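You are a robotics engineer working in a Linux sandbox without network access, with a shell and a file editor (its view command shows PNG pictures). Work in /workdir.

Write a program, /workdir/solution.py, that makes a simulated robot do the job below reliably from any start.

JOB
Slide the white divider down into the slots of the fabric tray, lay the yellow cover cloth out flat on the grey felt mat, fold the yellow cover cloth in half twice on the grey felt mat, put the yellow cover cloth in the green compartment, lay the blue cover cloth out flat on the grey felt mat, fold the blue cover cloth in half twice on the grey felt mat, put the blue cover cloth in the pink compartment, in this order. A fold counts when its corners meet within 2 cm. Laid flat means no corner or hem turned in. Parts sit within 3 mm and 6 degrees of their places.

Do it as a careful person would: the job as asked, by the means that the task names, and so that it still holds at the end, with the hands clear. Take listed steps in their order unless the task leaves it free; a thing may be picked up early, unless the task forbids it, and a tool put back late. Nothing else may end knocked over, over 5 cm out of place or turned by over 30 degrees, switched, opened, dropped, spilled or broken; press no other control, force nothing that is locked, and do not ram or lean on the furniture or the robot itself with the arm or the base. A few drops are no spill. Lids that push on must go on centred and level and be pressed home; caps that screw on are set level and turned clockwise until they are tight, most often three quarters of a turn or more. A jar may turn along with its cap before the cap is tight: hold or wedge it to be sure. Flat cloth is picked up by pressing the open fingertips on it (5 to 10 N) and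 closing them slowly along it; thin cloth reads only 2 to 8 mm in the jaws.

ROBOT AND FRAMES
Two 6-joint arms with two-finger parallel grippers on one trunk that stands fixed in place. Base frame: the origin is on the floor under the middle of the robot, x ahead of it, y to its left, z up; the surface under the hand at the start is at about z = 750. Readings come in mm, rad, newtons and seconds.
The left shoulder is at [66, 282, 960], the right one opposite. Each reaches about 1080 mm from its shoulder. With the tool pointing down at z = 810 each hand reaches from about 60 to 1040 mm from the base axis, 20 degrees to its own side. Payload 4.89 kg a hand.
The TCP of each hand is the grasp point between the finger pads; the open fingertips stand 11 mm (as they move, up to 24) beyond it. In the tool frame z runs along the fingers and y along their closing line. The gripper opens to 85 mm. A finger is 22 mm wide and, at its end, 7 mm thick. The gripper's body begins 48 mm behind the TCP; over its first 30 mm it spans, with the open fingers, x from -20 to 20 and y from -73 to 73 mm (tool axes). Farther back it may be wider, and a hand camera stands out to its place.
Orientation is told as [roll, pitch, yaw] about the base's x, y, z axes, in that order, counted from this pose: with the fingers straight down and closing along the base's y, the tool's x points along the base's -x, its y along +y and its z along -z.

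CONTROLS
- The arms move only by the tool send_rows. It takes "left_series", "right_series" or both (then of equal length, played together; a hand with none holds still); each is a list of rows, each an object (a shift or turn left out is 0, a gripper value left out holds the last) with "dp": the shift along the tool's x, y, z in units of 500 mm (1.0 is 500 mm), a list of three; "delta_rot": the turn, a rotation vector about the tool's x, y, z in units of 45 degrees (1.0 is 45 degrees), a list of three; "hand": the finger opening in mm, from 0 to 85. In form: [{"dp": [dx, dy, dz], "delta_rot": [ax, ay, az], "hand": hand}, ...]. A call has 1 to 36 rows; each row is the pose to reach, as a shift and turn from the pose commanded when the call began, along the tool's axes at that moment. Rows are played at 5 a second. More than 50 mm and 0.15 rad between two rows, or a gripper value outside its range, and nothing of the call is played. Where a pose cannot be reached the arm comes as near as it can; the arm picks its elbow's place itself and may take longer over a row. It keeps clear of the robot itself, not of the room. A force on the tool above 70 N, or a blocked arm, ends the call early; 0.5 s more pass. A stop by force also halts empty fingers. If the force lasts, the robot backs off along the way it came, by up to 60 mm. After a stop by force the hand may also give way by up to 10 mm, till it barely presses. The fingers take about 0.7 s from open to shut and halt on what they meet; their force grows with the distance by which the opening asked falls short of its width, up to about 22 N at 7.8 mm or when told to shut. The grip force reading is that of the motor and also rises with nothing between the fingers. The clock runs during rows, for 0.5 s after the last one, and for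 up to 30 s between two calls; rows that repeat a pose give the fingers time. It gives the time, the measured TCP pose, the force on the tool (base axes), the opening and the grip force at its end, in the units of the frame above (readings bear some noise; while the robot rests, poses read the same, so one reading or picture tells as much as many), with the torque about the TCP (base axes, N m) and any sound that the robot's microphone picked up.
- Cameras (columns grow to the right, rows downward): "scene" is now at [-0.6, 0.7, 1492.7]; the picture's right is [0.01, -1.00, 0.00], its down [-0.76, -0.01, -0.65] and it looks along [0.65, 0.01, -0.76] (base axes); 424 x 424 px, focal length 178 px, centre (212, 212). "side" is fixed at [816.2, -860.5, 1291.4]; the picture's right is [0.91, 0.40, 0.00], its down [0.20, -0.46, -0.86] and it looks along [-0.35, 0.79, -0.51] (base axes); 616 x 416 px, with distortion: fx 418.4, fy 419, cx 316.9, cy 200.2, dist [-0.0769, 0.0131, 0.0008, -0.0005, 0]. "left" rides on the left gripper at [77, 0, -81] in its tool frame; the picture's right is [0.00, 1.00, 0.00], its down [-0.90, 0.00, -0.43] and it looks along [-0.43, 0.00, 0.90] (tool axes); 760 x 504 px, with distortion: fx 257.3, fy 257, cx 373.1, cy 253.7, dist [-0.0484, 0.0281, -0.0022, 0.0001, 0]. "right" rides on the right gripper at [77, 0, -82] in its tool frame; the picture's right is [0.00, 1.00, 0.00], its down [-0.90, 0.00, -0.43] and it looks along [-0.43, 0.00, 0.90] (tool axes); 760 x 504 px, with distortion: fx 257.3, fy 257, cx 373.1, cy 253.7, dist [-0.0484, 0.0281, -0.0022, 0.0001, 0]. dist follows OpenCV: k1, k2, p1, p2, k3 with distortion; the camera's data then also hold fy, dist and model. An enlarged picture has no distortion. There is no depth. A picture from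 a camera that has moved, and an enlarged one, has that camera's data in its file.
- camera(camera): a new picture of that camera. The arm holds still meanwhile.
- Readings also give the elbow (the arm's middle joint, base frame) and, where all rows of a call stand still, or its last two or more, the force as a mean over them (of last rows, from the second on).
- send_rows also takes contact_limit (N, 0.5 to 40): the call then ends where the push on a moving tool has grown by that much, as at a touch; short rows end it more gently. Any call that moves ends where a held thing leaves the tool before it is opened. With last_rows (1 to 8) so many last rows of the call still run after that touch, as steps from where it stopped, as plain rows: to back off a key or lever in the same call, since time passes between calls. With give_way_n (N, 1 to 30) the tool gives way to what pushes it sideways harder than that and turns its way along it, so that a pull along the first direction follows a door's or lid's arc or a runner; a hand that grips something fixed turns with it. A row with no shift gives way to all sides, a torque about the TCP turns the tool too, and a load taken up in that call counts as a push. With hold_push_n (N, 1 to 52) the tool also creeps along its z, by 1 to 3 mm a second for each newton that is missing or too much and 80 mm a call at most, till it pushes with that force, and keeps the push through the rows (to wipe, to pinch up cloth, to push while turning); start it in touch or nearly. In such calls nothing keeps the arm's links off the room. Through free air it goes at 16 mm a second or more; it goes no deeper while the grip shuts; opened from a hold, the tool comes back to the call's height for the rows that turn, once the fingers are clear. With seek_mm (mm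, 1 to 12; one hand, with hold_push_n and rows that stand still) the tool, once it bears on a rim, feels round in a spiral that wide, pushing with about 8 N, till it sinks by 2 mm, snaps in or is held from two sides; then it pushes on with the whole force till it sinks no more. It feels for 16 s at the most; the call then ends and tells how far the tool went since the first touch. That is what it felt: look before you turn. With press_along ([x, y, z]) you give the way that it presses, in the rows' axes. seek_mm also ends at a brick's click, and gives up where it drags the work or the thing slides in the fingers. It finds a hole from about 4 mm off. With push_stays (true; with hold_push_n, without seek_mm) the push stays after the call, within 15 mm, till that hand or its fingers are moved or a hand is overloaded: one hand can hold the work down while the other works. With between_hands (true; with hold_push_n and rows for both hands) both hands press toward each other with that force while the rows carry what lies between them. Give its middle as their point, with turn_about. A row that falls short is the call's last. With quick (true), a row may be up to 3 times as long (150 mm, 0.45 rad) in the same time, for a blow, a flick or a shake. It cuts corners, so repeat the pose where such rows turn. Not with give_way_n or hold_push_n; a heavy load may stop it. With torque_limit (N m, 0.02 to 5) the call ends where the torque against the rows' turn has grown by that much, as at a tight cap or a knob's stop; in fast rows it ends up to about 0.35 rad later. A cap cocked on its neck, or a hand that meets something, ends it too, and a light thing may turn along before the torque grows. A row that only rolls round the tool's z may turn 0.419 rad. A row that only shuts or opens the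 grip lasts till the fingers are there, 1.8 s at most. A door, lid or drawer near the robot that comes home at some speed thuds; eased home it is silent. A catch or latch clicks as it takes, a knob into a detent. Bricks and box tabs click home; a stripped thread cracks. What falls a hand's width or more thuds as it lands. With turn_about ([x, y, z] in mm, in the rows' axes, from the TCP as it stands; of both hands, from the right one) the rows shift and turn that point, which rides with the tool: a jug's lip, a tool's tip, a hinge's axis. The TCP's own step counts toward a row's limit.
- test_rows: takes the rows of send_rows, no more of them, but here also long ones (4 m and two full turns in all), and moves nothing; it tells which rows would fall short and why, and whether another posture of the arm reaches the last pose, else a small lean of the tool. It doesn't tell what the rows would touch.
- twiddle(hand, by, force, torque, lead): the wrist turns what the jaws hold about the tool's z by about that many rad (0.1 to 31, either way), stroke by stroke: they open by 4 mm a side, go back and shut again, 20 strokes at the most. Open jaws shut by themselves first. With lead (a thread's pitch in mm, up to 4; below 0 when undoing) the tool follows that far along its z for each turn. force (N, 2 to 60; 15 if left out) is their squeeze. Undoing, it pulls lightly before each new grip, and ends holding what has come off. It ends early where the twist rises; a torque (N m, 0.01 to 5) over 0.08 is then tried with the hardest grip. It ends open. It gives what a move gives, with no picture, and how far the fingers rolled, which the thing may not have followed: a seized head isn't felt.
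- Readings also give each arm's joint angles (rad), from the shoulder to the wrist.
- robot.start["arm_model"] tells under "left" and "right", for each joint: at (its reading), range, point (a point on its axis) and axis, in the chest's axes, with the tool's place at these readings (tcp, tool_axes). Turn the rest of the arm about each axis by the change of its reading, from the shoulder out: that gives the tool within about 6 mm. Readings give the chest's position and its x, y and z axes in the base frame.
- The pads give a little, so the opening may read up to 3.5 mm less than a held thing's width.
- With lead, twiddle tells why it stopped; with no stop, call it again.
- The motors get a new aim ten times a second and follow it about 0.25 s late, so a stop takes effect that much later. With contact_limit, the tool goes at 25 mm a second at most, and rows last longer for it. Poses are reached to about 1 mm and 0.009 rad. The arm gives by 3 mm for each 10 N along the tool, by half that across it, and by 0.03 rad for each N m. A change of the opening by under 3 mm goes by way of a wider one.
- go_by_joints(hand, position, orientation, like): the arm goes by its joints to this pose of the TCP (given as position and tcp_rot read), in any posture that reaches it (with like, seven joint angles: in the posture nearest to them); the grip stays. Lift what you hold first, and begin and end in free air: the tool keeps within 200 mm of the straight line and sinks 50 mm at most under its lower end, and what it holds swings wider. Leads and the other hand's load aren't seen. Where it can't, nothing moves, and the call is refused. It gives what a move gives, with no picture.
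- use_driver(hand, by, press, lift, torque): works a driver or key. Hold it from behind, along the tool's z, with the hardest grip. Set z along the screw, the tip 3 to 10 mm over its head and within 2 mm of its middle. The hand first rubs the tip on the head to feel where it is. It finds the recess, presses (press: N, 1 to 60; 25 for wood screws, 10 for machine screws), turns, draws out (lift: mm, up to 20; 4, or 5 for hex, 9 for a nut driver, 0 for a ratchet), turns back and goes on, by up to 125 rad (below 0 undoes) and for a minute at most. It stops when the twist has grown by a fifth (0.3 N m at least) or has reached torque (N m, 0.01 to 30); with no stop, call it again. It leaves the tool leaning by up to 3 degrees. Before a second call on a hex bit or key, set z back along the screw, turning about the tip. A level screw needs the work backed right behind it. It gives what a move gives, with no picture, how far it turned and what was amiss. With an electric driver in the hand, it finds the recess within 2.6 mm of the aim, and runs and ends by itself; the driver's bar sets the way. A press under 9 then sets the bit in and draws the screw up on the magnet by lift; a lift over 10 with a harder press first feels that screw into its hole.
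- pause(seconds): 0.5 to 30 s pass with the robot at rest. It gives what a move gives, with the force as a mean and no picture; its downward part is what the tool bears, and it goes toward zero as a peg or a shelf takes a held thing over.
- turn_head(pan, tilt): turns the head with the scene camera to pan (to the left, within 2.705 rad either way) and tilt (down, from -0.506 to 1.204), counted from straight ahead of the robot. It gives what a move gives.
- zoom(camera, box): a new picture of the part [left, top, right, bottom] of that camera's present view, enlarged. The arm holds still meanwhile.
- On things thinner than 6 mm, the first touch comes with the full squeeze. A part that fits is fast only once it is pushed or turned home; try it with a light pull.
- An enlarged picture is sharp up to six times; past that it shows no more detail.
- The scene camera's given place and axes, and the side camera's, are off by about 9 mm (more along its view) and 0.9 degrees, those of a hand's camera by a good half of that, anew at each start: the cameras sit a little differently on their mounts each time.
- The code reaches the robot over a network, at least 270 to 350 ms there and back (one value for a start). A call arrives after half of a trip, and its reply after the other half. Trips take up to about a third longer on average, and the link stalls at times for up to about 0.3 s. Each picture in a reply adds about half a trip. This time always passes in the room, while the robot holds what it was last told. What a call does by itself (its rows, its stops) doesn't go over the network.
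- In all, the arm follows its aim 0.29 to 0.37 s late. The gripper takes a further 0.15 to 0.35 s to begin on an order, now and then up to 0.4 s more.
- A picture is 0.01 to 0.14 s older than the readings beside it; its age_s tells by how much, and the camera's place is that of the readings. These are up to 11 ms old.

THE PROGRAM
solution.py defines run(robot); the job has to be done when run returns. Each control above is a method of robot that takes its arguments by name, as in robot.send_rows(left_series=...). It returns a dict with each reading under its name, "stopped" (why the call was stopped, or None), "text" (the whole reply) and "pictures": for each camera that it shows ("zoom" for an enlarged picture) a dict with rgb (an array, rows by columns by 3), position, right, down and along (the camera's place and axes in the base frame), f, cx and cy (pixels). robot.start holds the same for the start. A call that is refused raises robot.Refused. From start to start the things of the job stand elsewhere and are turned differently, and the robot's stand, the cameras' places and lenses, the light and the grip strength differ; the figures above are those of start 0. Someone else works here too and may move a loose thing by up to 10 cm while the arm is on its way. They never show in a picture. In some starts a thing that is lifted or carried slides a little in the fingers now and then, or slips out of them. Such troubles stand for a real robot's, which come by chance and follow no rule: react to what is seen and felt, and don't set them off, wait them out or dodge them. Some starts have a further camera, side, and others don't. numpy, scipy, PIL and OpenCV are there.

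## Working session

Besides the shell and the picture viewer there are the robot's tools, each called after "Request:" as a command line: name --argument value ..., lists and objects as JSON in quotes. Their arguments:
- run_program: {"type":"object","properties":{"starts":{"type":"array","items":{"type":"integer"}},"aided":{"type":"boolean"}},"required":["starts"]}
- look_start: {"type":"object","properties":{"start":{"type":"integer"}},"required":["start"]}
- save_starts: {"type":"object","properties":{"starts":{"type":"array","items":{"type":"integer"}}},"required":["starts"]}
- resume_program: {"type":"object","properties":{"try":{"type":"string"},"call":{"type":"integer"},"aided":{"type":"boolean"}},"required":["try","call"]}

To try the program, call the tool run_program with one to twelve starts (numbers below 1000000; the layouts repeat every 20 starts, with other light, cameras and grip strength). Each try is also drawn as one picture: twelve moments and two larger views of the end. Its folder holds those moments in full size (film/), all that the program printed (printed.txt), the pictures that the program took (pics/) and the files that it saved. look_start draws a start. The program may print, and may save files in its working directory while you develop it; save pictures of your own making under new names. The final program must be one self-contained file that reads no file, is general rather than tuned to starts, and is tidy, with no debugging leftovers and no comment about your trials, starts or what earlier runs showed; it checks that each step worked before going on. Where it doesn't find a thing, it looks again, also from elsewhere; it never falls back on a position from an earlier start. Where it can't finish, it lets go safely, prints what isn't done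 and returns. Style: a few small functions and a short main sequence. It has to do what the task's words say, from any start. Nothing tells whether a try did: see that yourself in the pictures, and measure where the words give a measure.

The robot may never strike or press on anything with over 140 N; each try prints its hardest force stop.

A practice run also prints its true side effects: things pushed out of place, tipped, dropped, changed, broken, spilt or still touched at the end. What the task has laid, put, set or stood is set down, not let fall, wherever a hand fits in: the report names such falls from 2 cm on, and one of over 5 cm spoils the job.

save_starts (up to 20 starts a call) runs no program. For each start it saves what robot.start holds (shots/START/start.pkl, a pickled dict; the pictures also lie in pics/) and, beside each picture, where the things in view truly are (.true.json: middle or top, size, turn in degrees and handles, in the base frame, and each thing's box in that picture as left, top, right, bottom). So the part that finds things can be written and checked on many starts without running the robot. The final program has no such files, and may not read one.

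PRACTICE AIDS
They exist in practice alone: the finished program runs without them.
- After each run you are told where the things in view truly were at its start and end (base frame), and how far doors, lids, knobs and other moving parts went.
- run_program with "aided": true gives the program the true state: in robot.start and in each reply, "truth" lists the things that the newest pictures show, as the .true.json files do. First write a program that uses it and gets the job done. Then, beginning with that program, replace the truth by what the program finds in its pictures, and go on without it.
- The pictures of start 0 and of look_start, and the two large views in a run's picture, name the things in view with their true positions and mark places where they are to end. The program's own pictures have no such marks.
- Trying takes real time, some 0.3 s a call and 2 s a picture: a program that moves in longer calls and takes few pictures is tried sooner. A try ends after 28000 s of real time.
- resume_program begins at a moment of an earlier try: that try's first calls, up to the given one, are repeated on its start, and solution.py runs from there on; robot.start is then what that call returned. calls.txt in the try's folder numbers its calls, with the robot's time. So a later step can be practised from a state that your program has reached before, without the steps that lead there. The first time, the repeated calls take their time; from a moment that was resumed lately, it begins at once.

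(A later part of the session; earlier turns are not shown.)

Request:
run_program --starts '[0,1,2,3,4,5,6,7,8,9,10,11]' --aided true

```text
start 0: the program crashed; ended at 50 s after 22 calls; force stops 0; side effects: none; picture: runs/007_start0/film.png
truly, at the start (base frame, mm): white divider middle [593.0, -469.0, 779.0], turned 9.0 degrees; yellow cover cloth middle [556.0, 307.0, 767.0], its own corners [[517.0, 301.0, 752.0], [540.0, 397.0, 751.0], [505.0, 247.0, 774.0], [600.0, 181.0, 751.0]], 27% lying open; grey felt mat top [625.0, -15.0, 754.0], turned -90.0 degrees; green compartment top [723.0, -315.0, 757.0], turned -90.0 degrees; blue cover cloth middle [750.0, 308.0, 766.0], its own corners [[645.0, 335.0, 751.0], [712.0, 268.0, 751.0], [785.0, 182.0, 751.0], [804.0, 389.0, 751.0]], 35% lying open; pink compartment top [544.0, -315.0, 757.0], turned -90.0 degrees; fabric tray middle [633.0, -315.0, 770.0], turned -90.0 degrees; slotted stand middle [593.0, -469.0, 760.0], turned -81.0 degrees; light switch rocker middle [1036.0, 200.0, 1143.0], turned to 7.0 degrees (shut -7.0, open 7.0)
truly, at the end (base frame, mm): white divider middle [593.0, -469.0, 779.0], turned 9.0 degrees; yellow cover cloth middle [556.0, 307.0, 767.0], its own corners [[517.0, 301.0, 752.0], [540.0, 397.0, 751.0], [505.0, 247.0, 774.0], [600.0, 181.0, 751.0]], 27% lying open; grey felt mat top [625.0, -15.0, 754.0], turned -90.0 degrees; green compartment top [723.0, -315.0, 757.0], turned -90.0 degrees; blue cover cloth middle [750.0, 308.0, 766.0], its own corners [[645.0, 335.0, 751.0], [712.0, 268.0, 751.0], [785.0, 182.0, 751.0], [804.0, 389.0, 751.0]], 35% lying open; pink compartment top [544.0, -315.0, 757.0], turned -90.0 degrees; fabric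 tray middle [633.0, -315.0, 770.0], turned -90.0 degrees; light switch rocker middle [1036.0, 200.0, 1143.0], turned to 7.0 degrees (shut -7.0, open 7.0)
truly, parts that move: light switch rocker turns from -7 (shut) to 7 (open) degrees: 7 at the start, 7 to 7 on the way, 7 at the end; door lever turns from 0 (shut) to 40 (open) degrees: -0 at the start, -0 to -0 on the way, -0 at the end
Traceback (most recent call last):
  File "solution.py", line 310, in run
    a.play({h: arc(spots[h][0], ends[h], a.commanded[h].rot, 85) for h in HANDS})
    ~~~~~~^^^^^^^^^^^^^^^^^^^^^^^^^^^^^^^^^^^^^^^^^^^^^^^^^^^^^^^^^^^^^^^^^^^^^^^
  File "solution.py", line 97, in play
    self.readings = self.robot.send_rows(**series, **options)
                    ~~~~~~~~~~~~~~~~~~~~^^^^^^^^^^^^^^^^^^^^^
Refused: row 1 steps farther than a row can; nothing moved

start 1: the program crashed; ended at 48 s after 22 calls; force stops 0; side effects: none; picture: runs/007_start1/film.png
truly, at the start (base frame, mm): white divider middle [688.0, -492.0, 779.0], turned -10.0 degrees; yellow cover cloth middle [556.0, 307.0, 767.0], its own corners [[517.0, 301.0, 752.0], [539.0, 397.0, 751.0], [505.0, 247.0, 774.0], [600.0, 182.0, 751.0]], 27% lying open; grey felt mat top [625.0, -15.0, 754.0], turned -90.0 degrees; green compartment top [723.0, -315.0, 757.0], turned -90.0 degrees; blue cover cloth middle [750.0, 308.0, 766.0], its own corners [[645.0, 336.0, 751.0], [712.0, 268.0, 751.0], [785.0, 183.0, 751.0], [804.0, 389.0, 751.0]], 35% lying open; pink compartment top [544.0, -315.0, 757.0], turned -90.0 degrees; fabric tray middle [633.0, -315.0, 770.0], turned -90.0 degrees; slotted stand middle [688.0, -492.0, 760.0], turned -100.0 degrees
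truly, at the end (base frame, mm): white divider middle [688.0, -492.0, 779.0], turned -10.0 degrees; yellow cover cloth middle [556.0, 307.0, 767.0], its own corners [[517.0, 301.0, 752.0], [539.0, 397.0, 751.0], [505.0, 247.0, 774.0], [600.0, 182.0, 751.0]], 27% lying open; grey felt mat top [625.0, -15.0, 754.0], turned -90.0 degrees; green compartment top [723.0, -315.0, 757.0], turned -90.0 degrees; blue cover cloth middle [750.0, 308.0, 766.0], its own corners [[645.0, 336.0, 751.0], [712.0, 268.0, 751.0], [785.0, 183.0, 751.0], [804.0, 389.0, 751.0]], 35% lying open; pink compartment top [544.0, -315.0, 757.0], turned -90.0 degrees; fabric tray middle [633.0, -315.0, 770.0], turned -90.0 degrees; light switch rocker middle [1035.0, 200.0, 1143.0], turned to 7.0 degrees (shut -7.0, open 7.0)
truly, parts that move: light switch rocker turns from -7 (shut) to 7 (open) degrees: 7 at the start, 7 to 7 on the way, 7 at the end; door lever turns from 0 (shut) to 40 (open) degrees: -0 at the start, -0 to -0 on the way, -0 at the end
Traceback (most recent call last):
  File "solution.py", line 310, in run
    a.play({h: arc(spots[h][0], ends[h], a.commanded[h].rot, 85) for h in HANDS})
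    ~~~~~~^^^^^^^^^^^^^^^^^^^^^^^^^^^^^^^^^^^^^^^^^^^^^^^^^^^^^^^^^^^^^^^^^^^^^^^
  File "solution.py", line 97, in play
    self.readings = self.robot.send_rows(**series, **options)
                    ~~~~~~~~~~~~~~~~~~~~^^^^^^^^^^^^^^^^^^^^^
Refused: row 1 steps farther than a row can; nothing moved

start 2: the program crashed; ended at 51 s after 22 calls; force stops 0; side effects: none; picture: runs/007_start2/film.png
truly, at the start (base frame, mm): white divider middle [615.0, -475.0, 779.0], turned -13.0 degrees; yellow cover cloth middle [556.0, 307.0, 767.0], its own corners [[517.0, 301.0, 752.0], [540.0, 397.0, 751.0], [505.0, 247.0, 774.0], [600.0, 181.0, 751.0]], 27% lying open; grey felt mat top [625.0, -15.0, 754.0], turned -90.0 degrees; green compartment top [723.0, -315.0, 757.0], turned -90.0 degrees; blue cover cloth middle [750.0, 308.0, 766.0], its own corners [[645.0, 335.0, 751.0], [712.0, 268.0, 751.0], [785.0, 182.0, 751.0], [804.0, 389.0, 751.0]], 35% lying open; pink compartment top [544.0, -315.0, 757.0], turned -90.0 degrees; fabric tray middle [633.0, -315.0, 770.0], turned -90.0 degrees; slotted stand middle [615.0, -475.0, 760.0], turned -103.0 degrees; light switch rocker middle [1036.0, 200.0, 1143.0], turned to 7.0 degrees (shut -7.0, open 7.0)
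truly, at the end (base frame, mm): white divider middle [615.0, -475.0, 779.0], turned -13.0 degrees; yellow cover cloth middle [556.0, 307.0, 767.0], its own corners [[517.0, 301.0, 752.0], [540.0, 397.0, 751.0], [505.0, 247.0, 774.0], [600.0, 181.0, 751.0]], 27% lying open; grey felt mat top [625.0, -15.0, 754.0], turned -90.0 degrees; green compartment top [723.0, -315.0, 757.0], turned -90.0 degrees; blue cover cloth middle [750.0, 308.0, 766.0], its own corners [[645.0, 335.0, 751.0], [712.0, 268.0, 751.0], [785.0, 182.0, 751.0], [804.0, 389.0, 751.0]], 35% lying open; pink compartment top [544.0, -315.0, 757.0], turned -90.0 degrees; fabric tray middle [633.0, -315.0, 770.0], turned -90.0 degrees; light switch rocker middle [1036.0, 200.0, 1143.0], turned to 7.0 degrees (shut -7.0, open 7.0)
truly, parts that move: light switch rocker turns from -7 (shut) to 7 (open) degrees: 7 at the start, 7 to 7 on the way, 7 at the end
Traceback (most recent call last):
  File "solution.py", line 310, in run
    a.play({h: arc(spots[h][0], ends[h], a.commanded[h].rot, 85) for h in HANDS})
    ~~~~~~^^^^^^^^^^^^^^^^^^^^^^^^^^^^^^^^^^^^^^^^^^^^^^^^^^^^^^^^^^^^^^^^^^^^^^^
  File "solution.py", line 97, in play
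    self.readings = self.robot.send_rows(**series, **options)
                    ~~~~~~~~~~~~~~~~~~~~^^^^^^^^^^^^^^^^^^^^^
Refused: row 1 steps farther than a row can; nothing moved

start 3: the program crashed; ended at 48 s after 22 calls; force stops 0; side effects: none; picture: runs/007_start3/film.png
truly, at the start (base frame, mm): white divider middle [711.0, -483.0, 779.0], turned 28.0 degrees; yellow cover cloth middle [556.0, 307.0, 767.0], its own corners [[517.0, 301.0, 752.0], [540.0, 397.0, 751.0], [505.0, 247.0, 774.0], [600.0, 181.0, 751.0]], 27% lying open; grey felt mat top [625.0, -15.0, 754.0], turned -90.0 degrees; green compartment top [723.0, -315.0, 757.0], turned -90.0 degrees; blue cover cloth middle [750.0, 308.0, 766.0], its own corners [[645.0, 335.0, 751.0], [712.0, 268.0, 751.0], [785.0, 182.0, 751.0], [804.0, 389.0, 751.0]], 35% lying open; pink compartment top [544.0, -315.0, 757.0], turned -90.0 degrees; fabric tray middle [633.0, -315.0, 770.0], turned -90.0 degrees; slotted stand middle [711.0, -483.0, 760.0], turned -62.0 degrees; light switch rocker middle [1036.0, 200.0, 1143.0], turned to 7.0 degrees (shut -7.0, open 7.0)
truly, at the end (base frame, mm): white divider middle [711.0, -483.0, 779.0], turned 28.0 degrees; yellow cover cloth middle [556.0, 307.0, 767.0], its own corners [[517.0, 301.0, 752.0], [540.0, 397.0, 751.0], [505.0, 247.0, 774.0], [600.0, 181.0, 751.0]], 27% lying open; grey felt mat top [625.0, -15.0, 754.0], turned -90.0 degrees; green compartment top [723.0, -315.0, 757.0], turned -90.0 degrees; blue cover cloth middle [750.0, 308.0, 766.0], its own corners [[645.0, 335.0, 751.0], [712.0, 268.0, 751.0], [785.0, 182.0, 751.0], [804.0, 389.0, 751.0]], 35% lying open; pink compartment top [544.0,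 -315.0, 757.0], turned -90.0 degrees; fabric tray middle [633.0, -315.0, 770.0], turned -90.0 degrees
truly, parts that move: light switch rocker turns from -7 (shut) to 7 (open) degrees: 7 at the start, 7 to 7 on the way, 7 at the end; door lever turns from 0 (shut) to 40 (open) degrees: -0 at the start, -0 to -0 on the way, -0 at the end
Traceback (most recent call last):
  File "solution.py", line 310, in run
    a.play({h: arc(spots[h][0], ends[h], a.commanded[h].rot, 85) for h in HANDS})
    ~~~~~~^^^^^^^^^^^^^^^^^^^^^^^^^^^^^^^^^^^^^^^^^^^^^^^^^^^^^^^^^^^^^^^^^^^^^^^
  File "solution.py", line 97, in play
    self.readings = self.robot.send_rows(**series, **options)
                    ~~~~~~~~~~~~~~~~~~~~^^^^^^^^^^^^^^^^^^^^^
Refused: row 1 steps farther than a row can; nothing moved

start 4: the program crashed; ended at 50 s after 22 calls; force stops 0; side effects: none; picture: runs/007_start4/film.png
truly, at the start (base frame, mm): white divider middle [536.0, -478.0, 779.0], turned -3.0 degrees; yellow cover cloth middle [556.0, 307.0, 767.0], its own corners [[517.0, 301.0, 752.0], [540.0, 397.0, 751.0], [505.0, 247.0, 774.0], [600.0, 181.0, 751.0]], 27% lying open; grey felt mat top [625.0, -15.0, 754.0], turned -90.0 degrees; green compartment top [723.0, -315.0, 757.0], turned -90.0 degrees; blue cover cloth middle [750.0, 308.0, 766.0], its own corners [[645.0, 335.0, 751.0], [712.0, 268.0, 751.0], [785.0, 182.0, 751.0], [804.0, 389.0, 751.0]], 35% lying open; pink compartment top [544.0, -315.0, 757.0], turned -90.0 degrees; fabric tray middle [633.0, -315.0, 770.0], turned -90.0 degrees; slotted stand middle [536.0, -478.0, 760.0], turned -93.0 degrees
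truly, at the end (base frame, mm): white divider middle [536.0, -478.0, 779.0], turned -3.0 degrees; yellow cover cloth middle [556.0, 307.0, 767.0], its own corners [[517.0, 301.0, 752.0], [540.0, 397.0, 751.0], [505.0, 247.0, 774.0], [600.0, 181.0, 751.0]], 27% lying open; grey felt mat top [625.0, -15.0, 754.0], turned -90.0 degrees; green compartment top [723.0, -315.0, 757.0], turned -90.0 degrees; blue cover cloth middle [750.0, 308.0, 766.0], its own corners [[645.0, 335.0, 751.0], [712.0, 268.0, 751.0], [785.0, 182.0, 751.0], [804.0, 389.0, 751.0]], 35% lying open; pink compartment top [544.0, -315.0, 757.0], turned -90.0 degrees; fabric tray middle [633.0, -315.0, 770.0], turned -90.0 degrees; light switch rocker middle [1036.0, 200.0, 1143.0], turned to 7.0 degrees (shut -7.0, open 7.0)
truly, parts that move: light switch rocker turns from -7 (shut) to 7 (open) degrees: 7 at the start, 7 to 7 on the way, 7 at the end
Traceback (most recent call last):
  File "solution.py", line 310, in run
    a.play({h: arc(spots[h][0], ends[h], a.commanded[h].rot, 85) for h in HANDS})
    ~~~~~~^^^^^^^^^^^^^^^^^^^^^^^^^^^^^^^^^^^^^^^^^^^^^^^^^^^^^^^^^^^^^^^^^^^^^^^
  File "solution.py", line 97, in play
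    self.readings = self.robot.send_rows(**series, **options)
                    ~~~~~~~~~~~~~~~~~~~~^^^^^^^^^^^^^^^^^^^^^
Refused: row 1 steps farther than a row can; nothing moved

start 5: the program crashed; ended at 49 s after 22 calls; force stops 0; side effects: none; picture: runs/007_start5/film.png
truly, at the start (base frame, mm): white divider middle [593.0, -465.0, 779.0], turned -12.0 degrees; yellow cover cloth middle [556.0, 307.0, 767.0], its own corners [[517.0, 301.0, 752.0], [540.0, 397.0, 751.0], [505.0, 247.0, 774.0], [600.0, 181.0, 751.0]], 27% lying open; grey felt mat top [625.0, -15.0, 754.0], turned -90.0 degrees; green compartment top [723.0, -315.0, 757.0], turned -90.0 degrees; blue cover cloth middle [750.0, 308.0, 766.0], its own corners [[645.0, 335.0, 751.0], [712.0, 268.0, 751.0], [785.0, 182.0, 751.0], [804.0, 389.0, 751.0]], 35% lying open; pink compartment top [544.0, -315.0, 757.0], turned -90.0 degrees; fabric tray middle [633.0, -315.0, 770.0], turned -90.0 degrees
truly, at the end (base frame, mm): white divider middle [593.0, -465.0, 779.0], turned -12.0 degrees; yellow cover cloth middle [556.0, 307.0, 767.0], its own corners [[517.0, 301.0, 752.0], [540.0, 397.0, 751.0], [505.0, 247.0, 774.0], [600.0, 181.0, 751.0]], 27% lying open; grey felt mat top [625.0, -15.0, 754.0], turned -90.0 degrees; green compartment top [723.0, -315.0, 757.0], turned -90.0 degrees; blue cover cloth middle [750.0, 308.0, 766.0], its own corners [[645.0, 335.0, 751.0], [712.0, 268.0, 751.0], [785.0, 182.0, 751.0], [804.0, 389.0, 751.0]], 35% lying open; pink compartment top [544.0, -315.0, 757.0], turned -90.0 degrees; fabric tray middle [633.0, -315.0, 770.0], turned -90.0 degrees; light switch rocker middle [1036.0, 200.0, 1143.0], turned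 to 7.0 degrees (shut -7.0, open 7.0)
truly, parts that move: light switch rocker turns from -7 (shut) to 7 (open) degrees: 7 at the start, 7 to 7 on the way, 7 at the end; door lever turns from 0 (shut) to 40 (open) degrees: -0 at the start, -0 to -0 on the way, -0 at the end
Traceback (most recent call last):
  File "solution.py", line 310, in run
    a.play({h: arc(spots[h][0], ends[h], a.commanded[h].rot, 85) for h in HANDS})
    ~~~~~~^^^^^^^^^^^^^^^^^^^^^^^^^^^^^^^^^^^^^^^^^^^^^^^^^^^^^^^^^^^^^^^^^^^^^^^
  File "solution.py", line 97, in play
    self.readings = self.robot.send_rows(**series, **options)
                    ~~~~~~~~~~~~~~~~~~~~^^^^^^^^^^^^^^^^^^^^^
Refused: row 1 steps farther than a row can; nothing moved

start 6: the program crashed; ended at 48 s after 22 calls; force stops 0; side effects: none; picture: runs/007_start6/film.png
truly, at the start (base frame, mm): white divider middle [673.0, -464.0, 779.0], turned 16.0 degrees; yellow cover cloth middle [556.0, 307.0, 767.0], its own corners [[517.0, 301.0, 752.0], [540.0, 397.0, 751.0], [505.0, 247.0, 774.0], [600.0, 181.0, 751.0]], 27% lying open; grey felt mat top [625.0, -15.0, 754.0], turned -90.0 degrees; green compartment top [723.0, -315.0, 757.0], turned -90.0 degrees; blue cover cloth middle [750.0, 308.0, 766.0], its own corners [[645.0, 335.0, 751.0], [712.0, 268.0, 751.0], [785.0, 182.0, 751.0], [804.0, 389.0, 751.0]], 35% lying open; pink compartment top [544.0, -315.0, 757.0], turned -90.0 degrees; fabric tray middle [633.0, -315.0, 770.0], turned -90.0 degrees; slotted stand middle [673.0, -464.0, 760.0], turned -74.0 degrees; light switch rocker middle [1036.0, 200.0, 1143.0], turned to 7.0 degrees (shut -7.0, open 7.0)
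truly, at the end (base frame, mm): white divider middle [673.0, -464.0, 779.0], turned 16.0 degrees; yellow cover cloth middle [556.0, 307.0, 767.0], its own corners [[517.0, 301.0, 752.0], [540.0, 397.0, 751.0], [505.0, 247.0, 774.0], [600.0, 181.0, 751.0]], 27% lying open; grey felt mat top [625.0, -15.0, 754.0], turned -90.0 degrees; green compartment top [723.0, -315.0, 757.0], turned -90.0 degrees; blue cover cloth middle [750.0, 308.0, 766.0], its own corners [[645.0, 335.0, 751.0], [712.0, 268.0, 751.0], [785.0, 182.0, 751.0], [804.0, 389.0, 751.0]], 35% lying open; pink compartment top [544.0, -315.0, 757.0], turned -90.0 degrees; fabric tray middle [633.0, -315.0, 770.0], turned -90.0 degrees; light switch rocker middle [1036.0, 200.0, 1143.0], turned to 7.0 degrees (shut -7.0, open 7.0)
truly, parts that move: light switch rocker turns from -7 (shut) to 7 (open) degrees: 7 at the start, 7 to 7 on the way, 7 at the end; door lever turns from 0 (shut) to 40 (open) degrees: -0 at the start, -0 to -0 on the way, -0 at the end
Traceback (most recent call last):
  File "solution.py", line 310, in run
    a.play({h: arc(spots[h][0], ends[h], a.commanded[h].rot, 85) for h in HANDS})
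    ~~~~~~^^^^^^^^^^^^^^^^^^^^^^^^^^^^^^^^^^^^^^^^^^^^^^^^^^^^^^^^^^^^^^^^^^^^^^^
  File "solution.py", line 97, in play
    self.readings = self.robot.send_rows(**series, **options)
                    ~~~~~~~~~~~~~~~~~~~~^^^^^^^^^^^^^^^^^^^^^
Refused: row 1 steps farther than a row can; nothing moved

start 7: the program crashed; ended at 51 s after 22 calls; force stops 0; side effects: none; picture: runs/007_start7/film.png
truly, at the start (base frame, mm): white divider middle [620.0, -488.0, 779.0], turned 6.0 degrees; yellow cover cloth middle [556.0, 307.0, 767.0], its own corners [[517.0, 301.0, 752.0], [540.0, 397.0, 751.0], [505.0, 247.0, 774.0], [600.0, 181.0, 751.0]], 27% lying open; grey felt mat top [625.0, -15.0, 754.0], turned -90.0 degrees; green compartment top [723.0, -315.0, 757.0], turned -90.0 degrees; blue cover cloth middle [750.0, 308.0, 766.0], its own corners [[645.0, 335.0, 751.0], [712.0, 268.0, 751.0], [785.0, 182.0, 751.0], [804.0, 389.0, 751.0]], 35% lying open; pink compartment top [544.0, -315.0, 757.0], turned -90.0 degrees; fabric tray middle [633.0, -315.0, 770.0], turned -90.0 degrees; light switch rocker middle [1036.0, 200.0, 1143.0], turned to 7.0 degrees (shut -7.0, open 7.0); slotted stand middle [620.0, -488.0, 760.0], turned -84.0 degrees
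truly, at the end (base frame, mm): white divider middle [620.0, -488.0, 779.0], turned 6.0 degrees; yellow cover cloth middle [556.0, 307.0, 767.0], its own corners [[517.0, 301.0, 752.0], [540.0, 397.0, 751.0], [505.0, 247.0, 774.0], [600.0, 181.0, 751.0]], 27% lying open; grey felt mat top [625.0, -15.0, 754.0], turned -90.0 degrees; green compartment top [723.0, -315.0, 757.0], turned -90.0 degrees; blue cover cloth middle [750.0, 308.0, 766.0], its own corners [[645.0, 335.0, 751.0], [712.0, 268.0, 751.0], [785.0, 182.0, 751.0], [804.0, 389.0, 751.0]], 35% lying open; pink compartment top [544.0, -315.0, 757.0], turned -90.0 degrees; fabric tray middle [633.0, -315.0, 770.0], turned -90.0 degrees; light switch rocker middle [1036.0, 200.0, 1143.0], turned to 7.0 degrees (shut -7.0, open 7.0)
truly, parts that move: light switch rocker turns from -7 (shut) to 7 (open) degrees: 7 at the start, 7 to 7 on the way, 7 at the end; door lever turns from 0 (shut) to 40 (open) degrees: -0 at the start, -0 to -0 on the way, -0 at the end
Traceback (most recent call last):
  File "solution.py", line 310, in run
    a.play({h: arc(spots[h][0], ends[h], a.commanded[h].rot, 85) for h in HANDS})
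    ~~~~~~^^^^^^^^^^^^^^^^^^^^^^^^^^^^^^^^^^^^^^^^^^^^^^^^^^^^^^^^^^^^^^^^^^^^^^^
  File "solution.py", line 97, in play
    self.readings = self.robot.send_rows(**series, **options)
                    ~~~~~~~~~~~~~~~~~~~~^^^^^^^^^^^^^^^^^^^^^
Refused: row 1 steps farther than a row can; nothing moved

start 8: the program crashed; ended at 49 s after 22 calls; force stops 0; side effects: none; picture: runs/007_start8/film.png
truly, at the start (base frame, mm): white divider middle [727.0, -492.0, 779.0], turned -39.0 degrees; yellow cover cloth middle [556.0, 307.0, 767.0], its own corners [[517.0, 301.0, 752.0], [540.0, 397.0, 751.0], [505.0, 247.0, 774.0], [600.0, 181.0, 751.0]], 27% lying open; grey felt mat top [625.0, -15.0, 754.0], turned -90.0 degrees; green compartment top [723.0, -315.0, 757.0], turned -90.0 degrees; blue cover cloth middle [750.0, 308.0, 766.0], its own corners [[645.0, 335.0, 751.0], [712.0, 268.0, 751.0], [785.0, 182.0, 751.0], [804.0, 389.0, 751.0]], 35% lying open; pink compartment top [544.0, -315.0, 757.0], turned -90.0 degrees; fabric tray middle [633.0, -315.0, 770.0], turned -90.0 degrees; light switch rocker middle [1036.0, 200.0, 1143.0], turned to 7.0 degrees (shut -7.0, open 7.0); slotted stand middle [727.0, -492.0, 760.0], turned -129.0 degrees
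truly, at the end (base frame, mm): white divider middle [727.0, -492.0, 779.0], turned -39.0 degrees; yellow cover cloth middle [556.0, 307.0, 767.0], its own corners [[517.0, 301.0, 752.0], [540.0, 397.0, 751.0], [505.0, 247.0, 774.0], [600.0, 181.0, 751.0]], 27% lying open; grey felt mat top [625.0, -15.0, 754.0], turned -90.0 degrees; green compartment top [723.0, -315.0, 757.0], turned -90.0 degrees; blue cover cloth middle [750.0, 308.0, 766.0], its own corners [[645.0, 335.0, 751.0], [712.0, 268.0, 751.0], [785.0, 182.0, 751.0], [804.0, 389.0, 751.0]], 35% lying open; pink compartment top [544.0, -315.0, 757.0], turned -90.0 degrees; fabric tray middle [633.0, -315.0, 770.0], turned -90.0 degrees; light switch rocker middle [1036.0, 200.0, 1143.0], turned to 7.0 degrees (shut -7.0, open 7.0)
truly, parts that move: light switch rocker turns from -7 (shut) to 7 (open) degrees: 7 at the start, 7 to 7 on the way, 7 at the end; door lever turns from 0 (shut) to 40 (open) degrees: -0 at the start, -0 to -0 on the way, -0 at the end
Traceback (most recent call last):
  File "solution.py", line 310, in run
    a.play({h: arc(spots[h][0], ends[h], a.commanded[h].rot, 85) for h in HANDS})
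    ~~~~~~^^^^^^^^^^^^^^^^^^^^^^^^^^^^^^^^^^^^^^^^^^^^^^^^^^^^^^^^^^^^^^^^^^^^^^^
  File "solution.py", line 97, in play
    self.readings = self.robot.send_rows(**series, **options)
                    ~~~~~~~~~~~~~~~~~~~~^^^^^^^^^^^^^^^^^^^^^
Refused: row 1 steps farther than a row can; nothing moved

start 9: the program crashed; ended at 47 s after 22 calls; force stops 0; side effects: none; picture: runs/007_start9/film.png
truly, at the start (base frame, mm): white divider middle [547.0, -490.0, 779.0], turned 24.0 degrees; yellow cover cloth middle [556.0, 307.0, 767.0], its own corners [[517.0, 301.0, 752.0], [540.0, 397.0, 751.0], [505.0, 247.0, 774.0], [600.0, 181.0, 751.0]], 27% lying open; grey felt mat top [625.0, -15.0, 754.0], turned -90.0 degrees; green compartment top [723.0, -315.0, 757.0], turned -90.0 degrees; blue cover cloth middle [750.0, 308.0, 766.0], its own corners [[645.0, 335.0, 751.0], [712.0, 268.0, 751.0], [785.0, 182.0, 751.0], [804.0, 389.0, 751.0]], 35% lying open; pink compartment top [544.0, -315.0, 757.0], turned -90.0 degrees; fabric tray middle [633.0, -315.0, 770.0], turned -90.0 degrees
truly, at the end (base frame, mm): white divider middle [547.0, -490.0, 779.0], turned 24.0 degrees; yellow cover cloth middle [556.0, 307.0, 767.0], its own corners [[517.0, 301.0, 752.0], [540.0, 397.0, 751.0], [505.0, 247.0, 774.0], [600.0, 181.0, 751.0]], 27% lying open; grey felt mat top [625.0, -15.0, 754.0], turned -90.0 degrees; green compartment top [723.0, -315.0, 757.0], turned -90.0 degrees; blue cover cloth middle [750.0, 308.0, 766.0], its own corners [[645.0, 335.0, 751.0], [712.0, 268.0, 751.0], [785.0, 182.0, 751.0], [804.0, 389.0, 751.0]], 35% lying open; pink compartment top [544.0, -315.0, 757.0], turned -90.0 degrees; fabric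 tray middle [633.0, -315.0, 770.0], turned -90.0 degrees; light switch rocker middle [1036.0, 200.0, 1143.0], turned to 7.0 degrees (shut -7.0, open 7.0)
truly, parts that move: light switch rocker turns from -7 (shut) to 7 (open) degrees: 7 at the start, 7 to 7 on the way, 7 at the end
Traceback (most recent call last):
  File "solution.py", line 310, in run
    a.play({h: arc(spots[h][0], ends[h], a.commanded[h].rot, 85) for h in HANDS})
    ~~~~~~^^^^^^^^^^^^^^^^^^^^^^^^^^^^^^^^^^^^^^^^^^^^^^^^^^^^^^^^^^^^^^^^^^^^^^^
  File "solution.py", line 97, in play
    self.readings = self.robot.send_rows(**series, **options)
                    ~~~~~~~~~~~~~~~~~~~~^^^^^^^^^^^^^^^^^^^^^
Refused: row 1 steps farther than a row can; nothing moved

start 10: the program crashed; ended at 48 s after 22 calls; force stops 0; side effects: none; picture: runs/007_start10/film.png
truly, at the start (base frame, mm): white divider middle [629.0, -497.0, 779.0], turned 21.0 degrees; yellow cover cloth middle [556.0, 307.0, 767.0], its own corners [[517.0, 301.0, 752.0], [540.0, 397.0, 751.0], [505.0, 247.0, 774.0], [600.0, 181.0, 751.0]], 27% lying open; grey felt mat top [625.0, -15.0, 754.0], turned -90.0 degrees; green compartment top [723.0, -315.0, 757.0], turned -90.0 degrees; blue cover cloth middle [750.0, 308.0, 766.0], its own corners [[645.0, 335.0, 751.0], [712.0, 268.0, 751.0], [785.0, 182.0, 751.0], [804.0, 389.0, 751.0]], 35% lying open; pink compartment top [544.0, -315.0, 757.0], turned -90.0 degrees; fabric tray middle [633.0, -315.0, 770.0], turned -90.0 degrees; slotted stand middle [629.0, -497.0, 760.0], turned -69.0 degrees; light switch rocker middle [1036.0, 200.0, 1143.0], turned to 7.0 degrees (shut -7.0, open 7.0)
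truly, at the end (base frame, mm): white divider middle [629.0, -497.0, 779.0], turned 21.0 degrees; yellow cover cloth middle [556.0, 307.0, 767.0], its own corners [[517.0, 301.0, 752.0], [540.0, 397.0, 751.0], [505.0, 247.0, 774.0], [600.0, 181.0, 751.0]], 27% lying open; grey felt mat top [625.0, -15.0, 754.0], turned -90.0 degrees; green compartment top [723.0, -315.0, 757.0], turned -90.0 degrees; blue cover cloth middle [750.0, 308.0, 766.0], its own corners [[645.0, 335.0, 751.0], [712.0, 268.0, 751.0], [785.0, 182.0, 751.0], [804.0, 389.0, 751.0]], 35% lying open; pink compartment top [544.0, -315.0, 757.0], turned -90.0 degrees; fabric tray middle [633.0, -315.0, 770.0], turned -90.0 degrees; light switch rocker middle [1036.0, 200.0, 1143.0], turned to 7.0 degrees (shut -7.0, open 7.0)
truly, parts that move: light switch rocker turns from -7 (shut) to 7 (open) degrees: 7 at the start, 7 to 7 on the way, 7 at the end; door lever turns from 0 (shut) to 40 (open) degrees: -0 at the start, -0 to -0 on the way, -0 at the end
Traceback (most recent call last):
  File "solution.py", line 310, in run
    a.play({h: arc(spots[h][0], ends[h], a.commanded[h].rot, 85) for h in HANDS})
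    ~~~~~~^^^^^^^^^^^^^^^^^^^^^^^^^^^^^^^^^^^^^^^^^^^^^^^^^^^^^^^^^^^^^^^^^^^^^^^
  File "solution.py", line 97, in play
    self.readings = self.robot.send_rows(**series, **options)
                    ~~~~~~~~~~~~~~~~~~~~^^^^^^^^^^^^^^^^^^^^^
Refused: row 1 steps farther than a row can; nothing moved

start 11: the program crashed; ended at 49 s after 22 calls; force stops 0; side effects: none; picture: runs/007_start11/film.png
truly, at the start (base frame, mm): white divider middle [610.0, -517.0, 779.0], turned 8.0 degrees; yellow cover cloth middle [556.0, 307.0, 767.0], its own corners [[517.0, 301.0, 752.0], [540.0, 397.0, 751.0], [505.0, 247.0, 774.0], [600.0, 181.0, 751.0]], 27% lying open; grey felt mat top [625.0, -15.0, 754.0], turned -90.0 degrees; green compartment top [723.0, -315.0, 757.0], turned -90.0 degrees; blue cover cloth middle [750.0, 308.0, 766.0], its own corners [[645.0, 335.0, 751.0], [712.0, 268.0, 751.0], [785.0, 182.0, 751.0], [804.0, 389.0, 751.0]], 35% lying open; pink compartment top [544.0, -315.0, 757.0], turned -90.0 degrees; fabric tray middle [633.0, -315.0, 770.0], turned -90.0 degrees; slotted stand middle [610.0, -517.0, 760.0], turned -82.0 degrees; light switch rocker middle [1036.0, 200.0, 1143.0], turned to 7.0 degrees (shut -7.0, open 7.0)
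truly, at the end (base frame, mm): white divider middle [610.0, -517.0, 779.0], turned 8.0 degrees; yellow cover cloth middle [556.0, 307.0, 767.0], its own corners [[517.0, 301.0, 752.0], [540.0, 397.0, 751.0], [505.0, 247.0, 774.0], [600.0, 181.0, 751.0]], 27% lying open; grey felt mat top [625.0, -15.0, 754.0], turned -90.0 degrees; green compartment top [723.0, -315.0, 757.0], turned -90.0 degrees; blue cover cloth middle [750.0, 308.0, 766.0], its own corners [[645.0, 335.0, 751.0], [712.0, 268.0, 751.0], [785.0, 182.0, 751.0], [804.0, 389.0, 751.0]], 35% lying open; pink compartment top [544.0, -315.0, 757.0], turned -90.0 degrees; fabric tray middle [633.0, -315.0, 770.0], turned -90.0 degrees; light switch rocker middle [1036.0, 200.0, 1143.0], turned to 7.0 degrees (shut -7.0, open 7.0)
truly, parts that move: light switch rocker turns from -7 (shut) to 7 (open) degrees: 7 at the start, 7 to 7 on the way, 7 at the end; door lever turns from 0 (shut) to 40 (open) degrees: -0 at the start, -0 to -0 on the way, -0 at the end
Traceback (most recent call last):
  File "solution.py", line 310, in run
    a.play({h: arc(spots[h][0], ends[h], a.commanded[h].rot, 85) for h in HANDS})
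    ~~~~~~^^^^^^^^^^^^^^^^^^^^^^^^^^^^^^^^^^^^^^^^^^^^^^^^^^^^^^^^^^^^^^^^^^^^^^^
  File "solution.py", line 97, in play
    self.readings = self.robot.send_rows(**series, **options)
                    ~~~~~~~~~~~~~~~~~~~~^^^^^^^^^^^^^^^^^^^^^
Refused: row 1 steps farther than a row can; nothing moved
```

```bash
cd /workdir; ls; ls runs | tail -15; cat src/10_base.py; cat dev/hooks.py
```

```text
dev
pics
runs
shots
solution.py
src
start0
006_start2
006_start4
006_start8
007_start0
007_start1
007_start10
007_start11
007_start2
007_start3
007_start4
007_start5
007_start6
007_start7
007_start8
007_start9
"""Fit the divider, then flatten, fold and stow the two cover cloths (mm, degrees)."""
import itertools
from collections import namedtuple

import cv2
import numpy as np
from scipy.ndimage import binary_fill_holes, gaussian_filter1d, map_coordinates
from scipy.optimize import least_squares
from scipy.spatial.transform import Rotation

HANDS = ("left", "right")
OUTWARD = {"left": 1.0, "right": -1.0}
FINGERS_DOWN = np.diag([-1.0, 1.0, -1.0])
CAMERA_IN_TOOL = np.array([77.0, 0.0, -82.0])
CAMERA_PITCH = 25.5
UP = np.array([0.0, 0.0, 1.0])

Pose = namedtuple("Pose", "pos rot grip", defaults=(None, None))


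class Failed(Exception):
    """A step of the job could not be completed."""


# ---------------------------------------------------------------- geometry

def xyz(xy, z):
    return np.array([xy[0], xy[1], z], float)


def unit(v):
    return np.asarray(v, float) / np.linalg.norm(v)


def heading(degrees):
    return np.array([np.cos(np.radians(degrees)), np.sin(np.radians(degrees))])


def bearing(v):
    return np.degrees(np.arctan2(v[1], v[0]))


def across(v):
    return np.array([-v[1], v[0]])


def wrap(angle, period=360.0, around=0.0):
    return (angle - around + period / 2) % period - period / 2 + around


def aim(yaw=0.0, pitch=0.0, roll=0.0):
    """Tool orientation; the fingers close along the bearing yaw + 90."""
    return Rotation.from_euler("xyz", [roll, pitch, yaw], degrees=True).as_matrix() @ FINGERS_DOWN


def tip_reach(opening):
    """How far the fingertips stand beyond the TCP."""
    return float(np.interp(opening, [0, 10, 25, 40, 60, 85], [24.2, 24.4, 23.8, 22.4, 18.7, 10.7]))


# ---------------------------------------------------------------- arms

class Arms:
    """Moves the hands to poses in the base frame and keeps the newest readings."""

    def __init__(self, robot):
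        self.robot = robot
        self.readings = robot.start
        self.commanded = {hand: self.pose(hand) for hand in HANDS}

    def pose(self, hand):
        turn = Rotation.from_euler("xyz", self.readings[hand + "_tcp_rot"]).as_matrix()
        return Pose(np.array(self.readings[hand + "_position"], float), turn @ FINGERS_DOWN)

    def opening(self, hand):
        return self.readings[hand + "_grip_width"]

    def force(self, hand):
        return np.array(self.readings.get(hand + "_mean force", self.readings[hand + "_contact_force"]))

    def wait(self, seconds):
        self.readings = self.robot.pause(seconds=seconds)

    def row(self, hand, pose):
        pos, rot, _ = self.commanded[hand]
        row = {"dp": (rot.T @ (pose.pos - pos) / 500).tolist(),
               "delta_rot": (Rotation.from_matrix(rot.T @ pose.rot).as_rotvec() / (np.pi / 4)).tolist()}
        return row if pose.grip is None else {**row, "hand": float(pose.grip)}

    def play(self, paths, **options):
        """Plays one pose a row for each hand; tells why it stopped early, if it did."""
        length = max(len(path) for path in paths.values())
        paths = {hand: path + path[-1:] * (length - len(path)) for hand, path in paths.items()}
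        for first in range(0, length, 36):
            parts = {hand: path[first:first + 36] for hand, path in paths.items()}
            series = {hand + "_series": [self.row(hand, pose) for pose in part] for hand, part in parts.items()}
            self.readings = self.robot.send_rows(**series, **options)
            for hand, part in parts.items():
                reached = self.pose(hand)
                astray = (self.readings["stopped"] or "hold_push_n" in options
                          or np.linalg.norm(reached.pos - part[-1].pos) > 4)
                self.commanded[hand] = reached if astray else part[-1]
            if self.readings["stopped"]:
                return self.readings["stopped"]
        return None

    def plan(self, *stages, speed=200.0):
        """Eased straight moves; a stage gives each moving hand its next pose."""
        now = {hand: self.commanded[hand] for stage in stages for hand in stage}
        paths = {hand: [] for hand in now}
        for stage in stages:
            goals = {hand: stage.get(hand, Pose(pose.pos)) for hand, pose in now.items()}
            shifts = {h: 0 * UP if g.pos is None else g.pos - now[h].pos for h, g in goals.items()}
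            turns = {h: 0 * UP if g.rot is None else turn_between(now[h].rot, g.rot) for h, g in goals.items()}
            rows = max(max(np.linalg.norm(shifts[h]) / (speed / 5), np.linalg.norm(turns[h]) / 0.14) for h in now)
            for hand, (pos, rot, _) in now.items():
                paths[hand] += [Pose(pos + t * shifts[hand],
                                     Rotation.from_rotvec(t * turns[hand]).as_matrix() @ rot, goals[hand].grip)
                                for t in eased(rows)]
            now = {hand: path[-1] for hand, path in paths.items()}
        return paths

    def move(self, *stages, speed=200.0, rest=0, **options):
        paths = self.plan(*stages, speed=speed)
        return self.play({hand: path + path[-1:] * rest for hand, path in paths.items()}, **options)

    def move_exactly(self, hand, pose):
        """Moves there and takes out what the readings show to be left over."""
        self.move({hand: pose})
        for _ in range(4):
            reached = self.pose(hand)
            if (np.linalg.norm(reached.pos - pose.pos) < 0.4
                    and np.linalg.norm(turn_between(reached.rot, pose.rot)) < 0.003):
                break
            self.commanded[hand] = reached
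            self.move({hand: pose})


def turn_between(start, end):
    return Rotation.from_matrix(end @ start.T).as_rotvec()


def eased(rows):
    """Shares of a move after each row, starting and ending slowly; none exceeds 1 / rows."""
    ramp = int(min(3, rows / 2))
    count = max(1, int(np.ceil(rows)) + ramp)
    steps = np.minimum(np.minimum(np.arange(1, count + 1), np.arange(count, 0, -1)), ramp + 1)
    return np.cumsum(steps) / steps.sum()


# ---------------------------------------------------------------- cameras

class View:
    """A picture with its camera; mount holds the camera's shift and turn from its reported place."""

    def __init__(self, picture, mount=np.zeros(6), gains=np.ones(3)):
        self.rgb, self.gains = np.asarray(picture["rgb"]), np.float32(gains)
        axes = np.array([picture["right"], picture["down"], picture["along"]], float)
        self.pos = np.asarray(picture["position"], float) + axes.T @ mount[:3]
        self.axes = Rotation.from_rotvec(mount[3:]).as_matrix() @ axes
        self.focal = np.array([picture["f"], picture.get("fy", picture["f"])])
        self.centre = np.array([picture["cx"], picture["cy"]]) - 0.5
        self.dist = np.asarray(picture.get("dist", np.zeros(5)), float)

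    def pixels(self, points):
        local = (np.asarray(points, float) - self.pos) @ self.axes.T
        depth = np.maximum(local[..., 2], 1e-3)
        x, y = np.clip(local[..., 0] / depth, -3, 3), np.clip(local[..., 1] / depth, -3, 3)
        k1, k2, p1, p2, k3 = self.dist
        r2 = x * x + y * y
        radial = 1 + r2 * (k1 + r2 * (k2 + r2 * k3))
        bent = np.stack([x * radial + 2 * p1 * x * y + p2 * (r2 + 2 * x * x),
                         y * radial + 2 * p2 * x * y + p1 * (r2 + 2 * y * y)], -1)
        return bent * self.focal + self.centre

    def rays(self, pixels):
        bent = (np.asarray(pixels, float).reshape(-1, 1, 2) - self.centre) / self.focal
        straight = cv2.undistortPoints(bent, np.eye(3), self.dist).reshape(-1, 2)
        return np.c_[straight, np.ones(len(straight))] @ self.axes

    def on_plane(self, pixels, z):
        rays = self.rays(pixels)
        return self.pos[:2] + rays[:, :2] * ((z - self.pos[2]) / rays[:, 2:])

    def colours(self, points):
        """The colours seen at a grid of points; black where they lie outside the picture."""
        at = self.pixels(points).astype(np.float32)
        return cv2.remap(self.rgb.astype(np.float32), at[..., 0], at[..., 1], cv2.INTER_LINEAR) * self.gains


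def camera_over(xy, z, yaw=0.0, tilt=0.0, grip=None):
    """The tool pose whose camera, at height z, looks down toward xy, tilted by that much."""
    rot = aim(yaw, CAMERA_PITCH + tilt)
    return Pose(xyz(xy, z) - rot @ CAMERA_IN_TOOL, rot, grip)


# ======================= development only =======================
import os, time, pickle, json
_T0 = time.time()
_LOG = open("log.txt", "w", buffering=1)


def log(*a):
    print(*a, file=_LOG)


def start_no():
    return int(os.getcwd().rsplit("start", 1)[1].split("_")[0])


def say(arms, tag):
    L = arms.readings
    out = f"[{tag}] t={L['time']:.1f} real={time.time()-_T0:.0f} stop={L['stopped']}"
    for s in HANDS:
        out += f"\n    {s[0]} {L[s+'_position']} {np.round(np.degrees(L[s+'_tcp_rot']),1).tolist()} F{L.get(s+'_mean force', L[s+'_contact_force'])} w{L[s+'_grip_width']} g{L[s+'_grasp_force']}"
    log(out)


def truth(reply, name):
    for t in reply.get("truth") or []:
        if t["name"].startswith(name):
            return t


def true_corners(reply, name, tag=""):
    t = truth(reply, name)
    if t:
        c = np.array(t["own_corners"])
        log("   TRUTH", tag, name, c.astype(int).tolist(), t["lies_open"], "top", t["top_z"],
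            "sides", np.round(np.linalg.norm(c - np.roll(c, -1, 0), axis=1)).astype(int).tolist())
        return c
```

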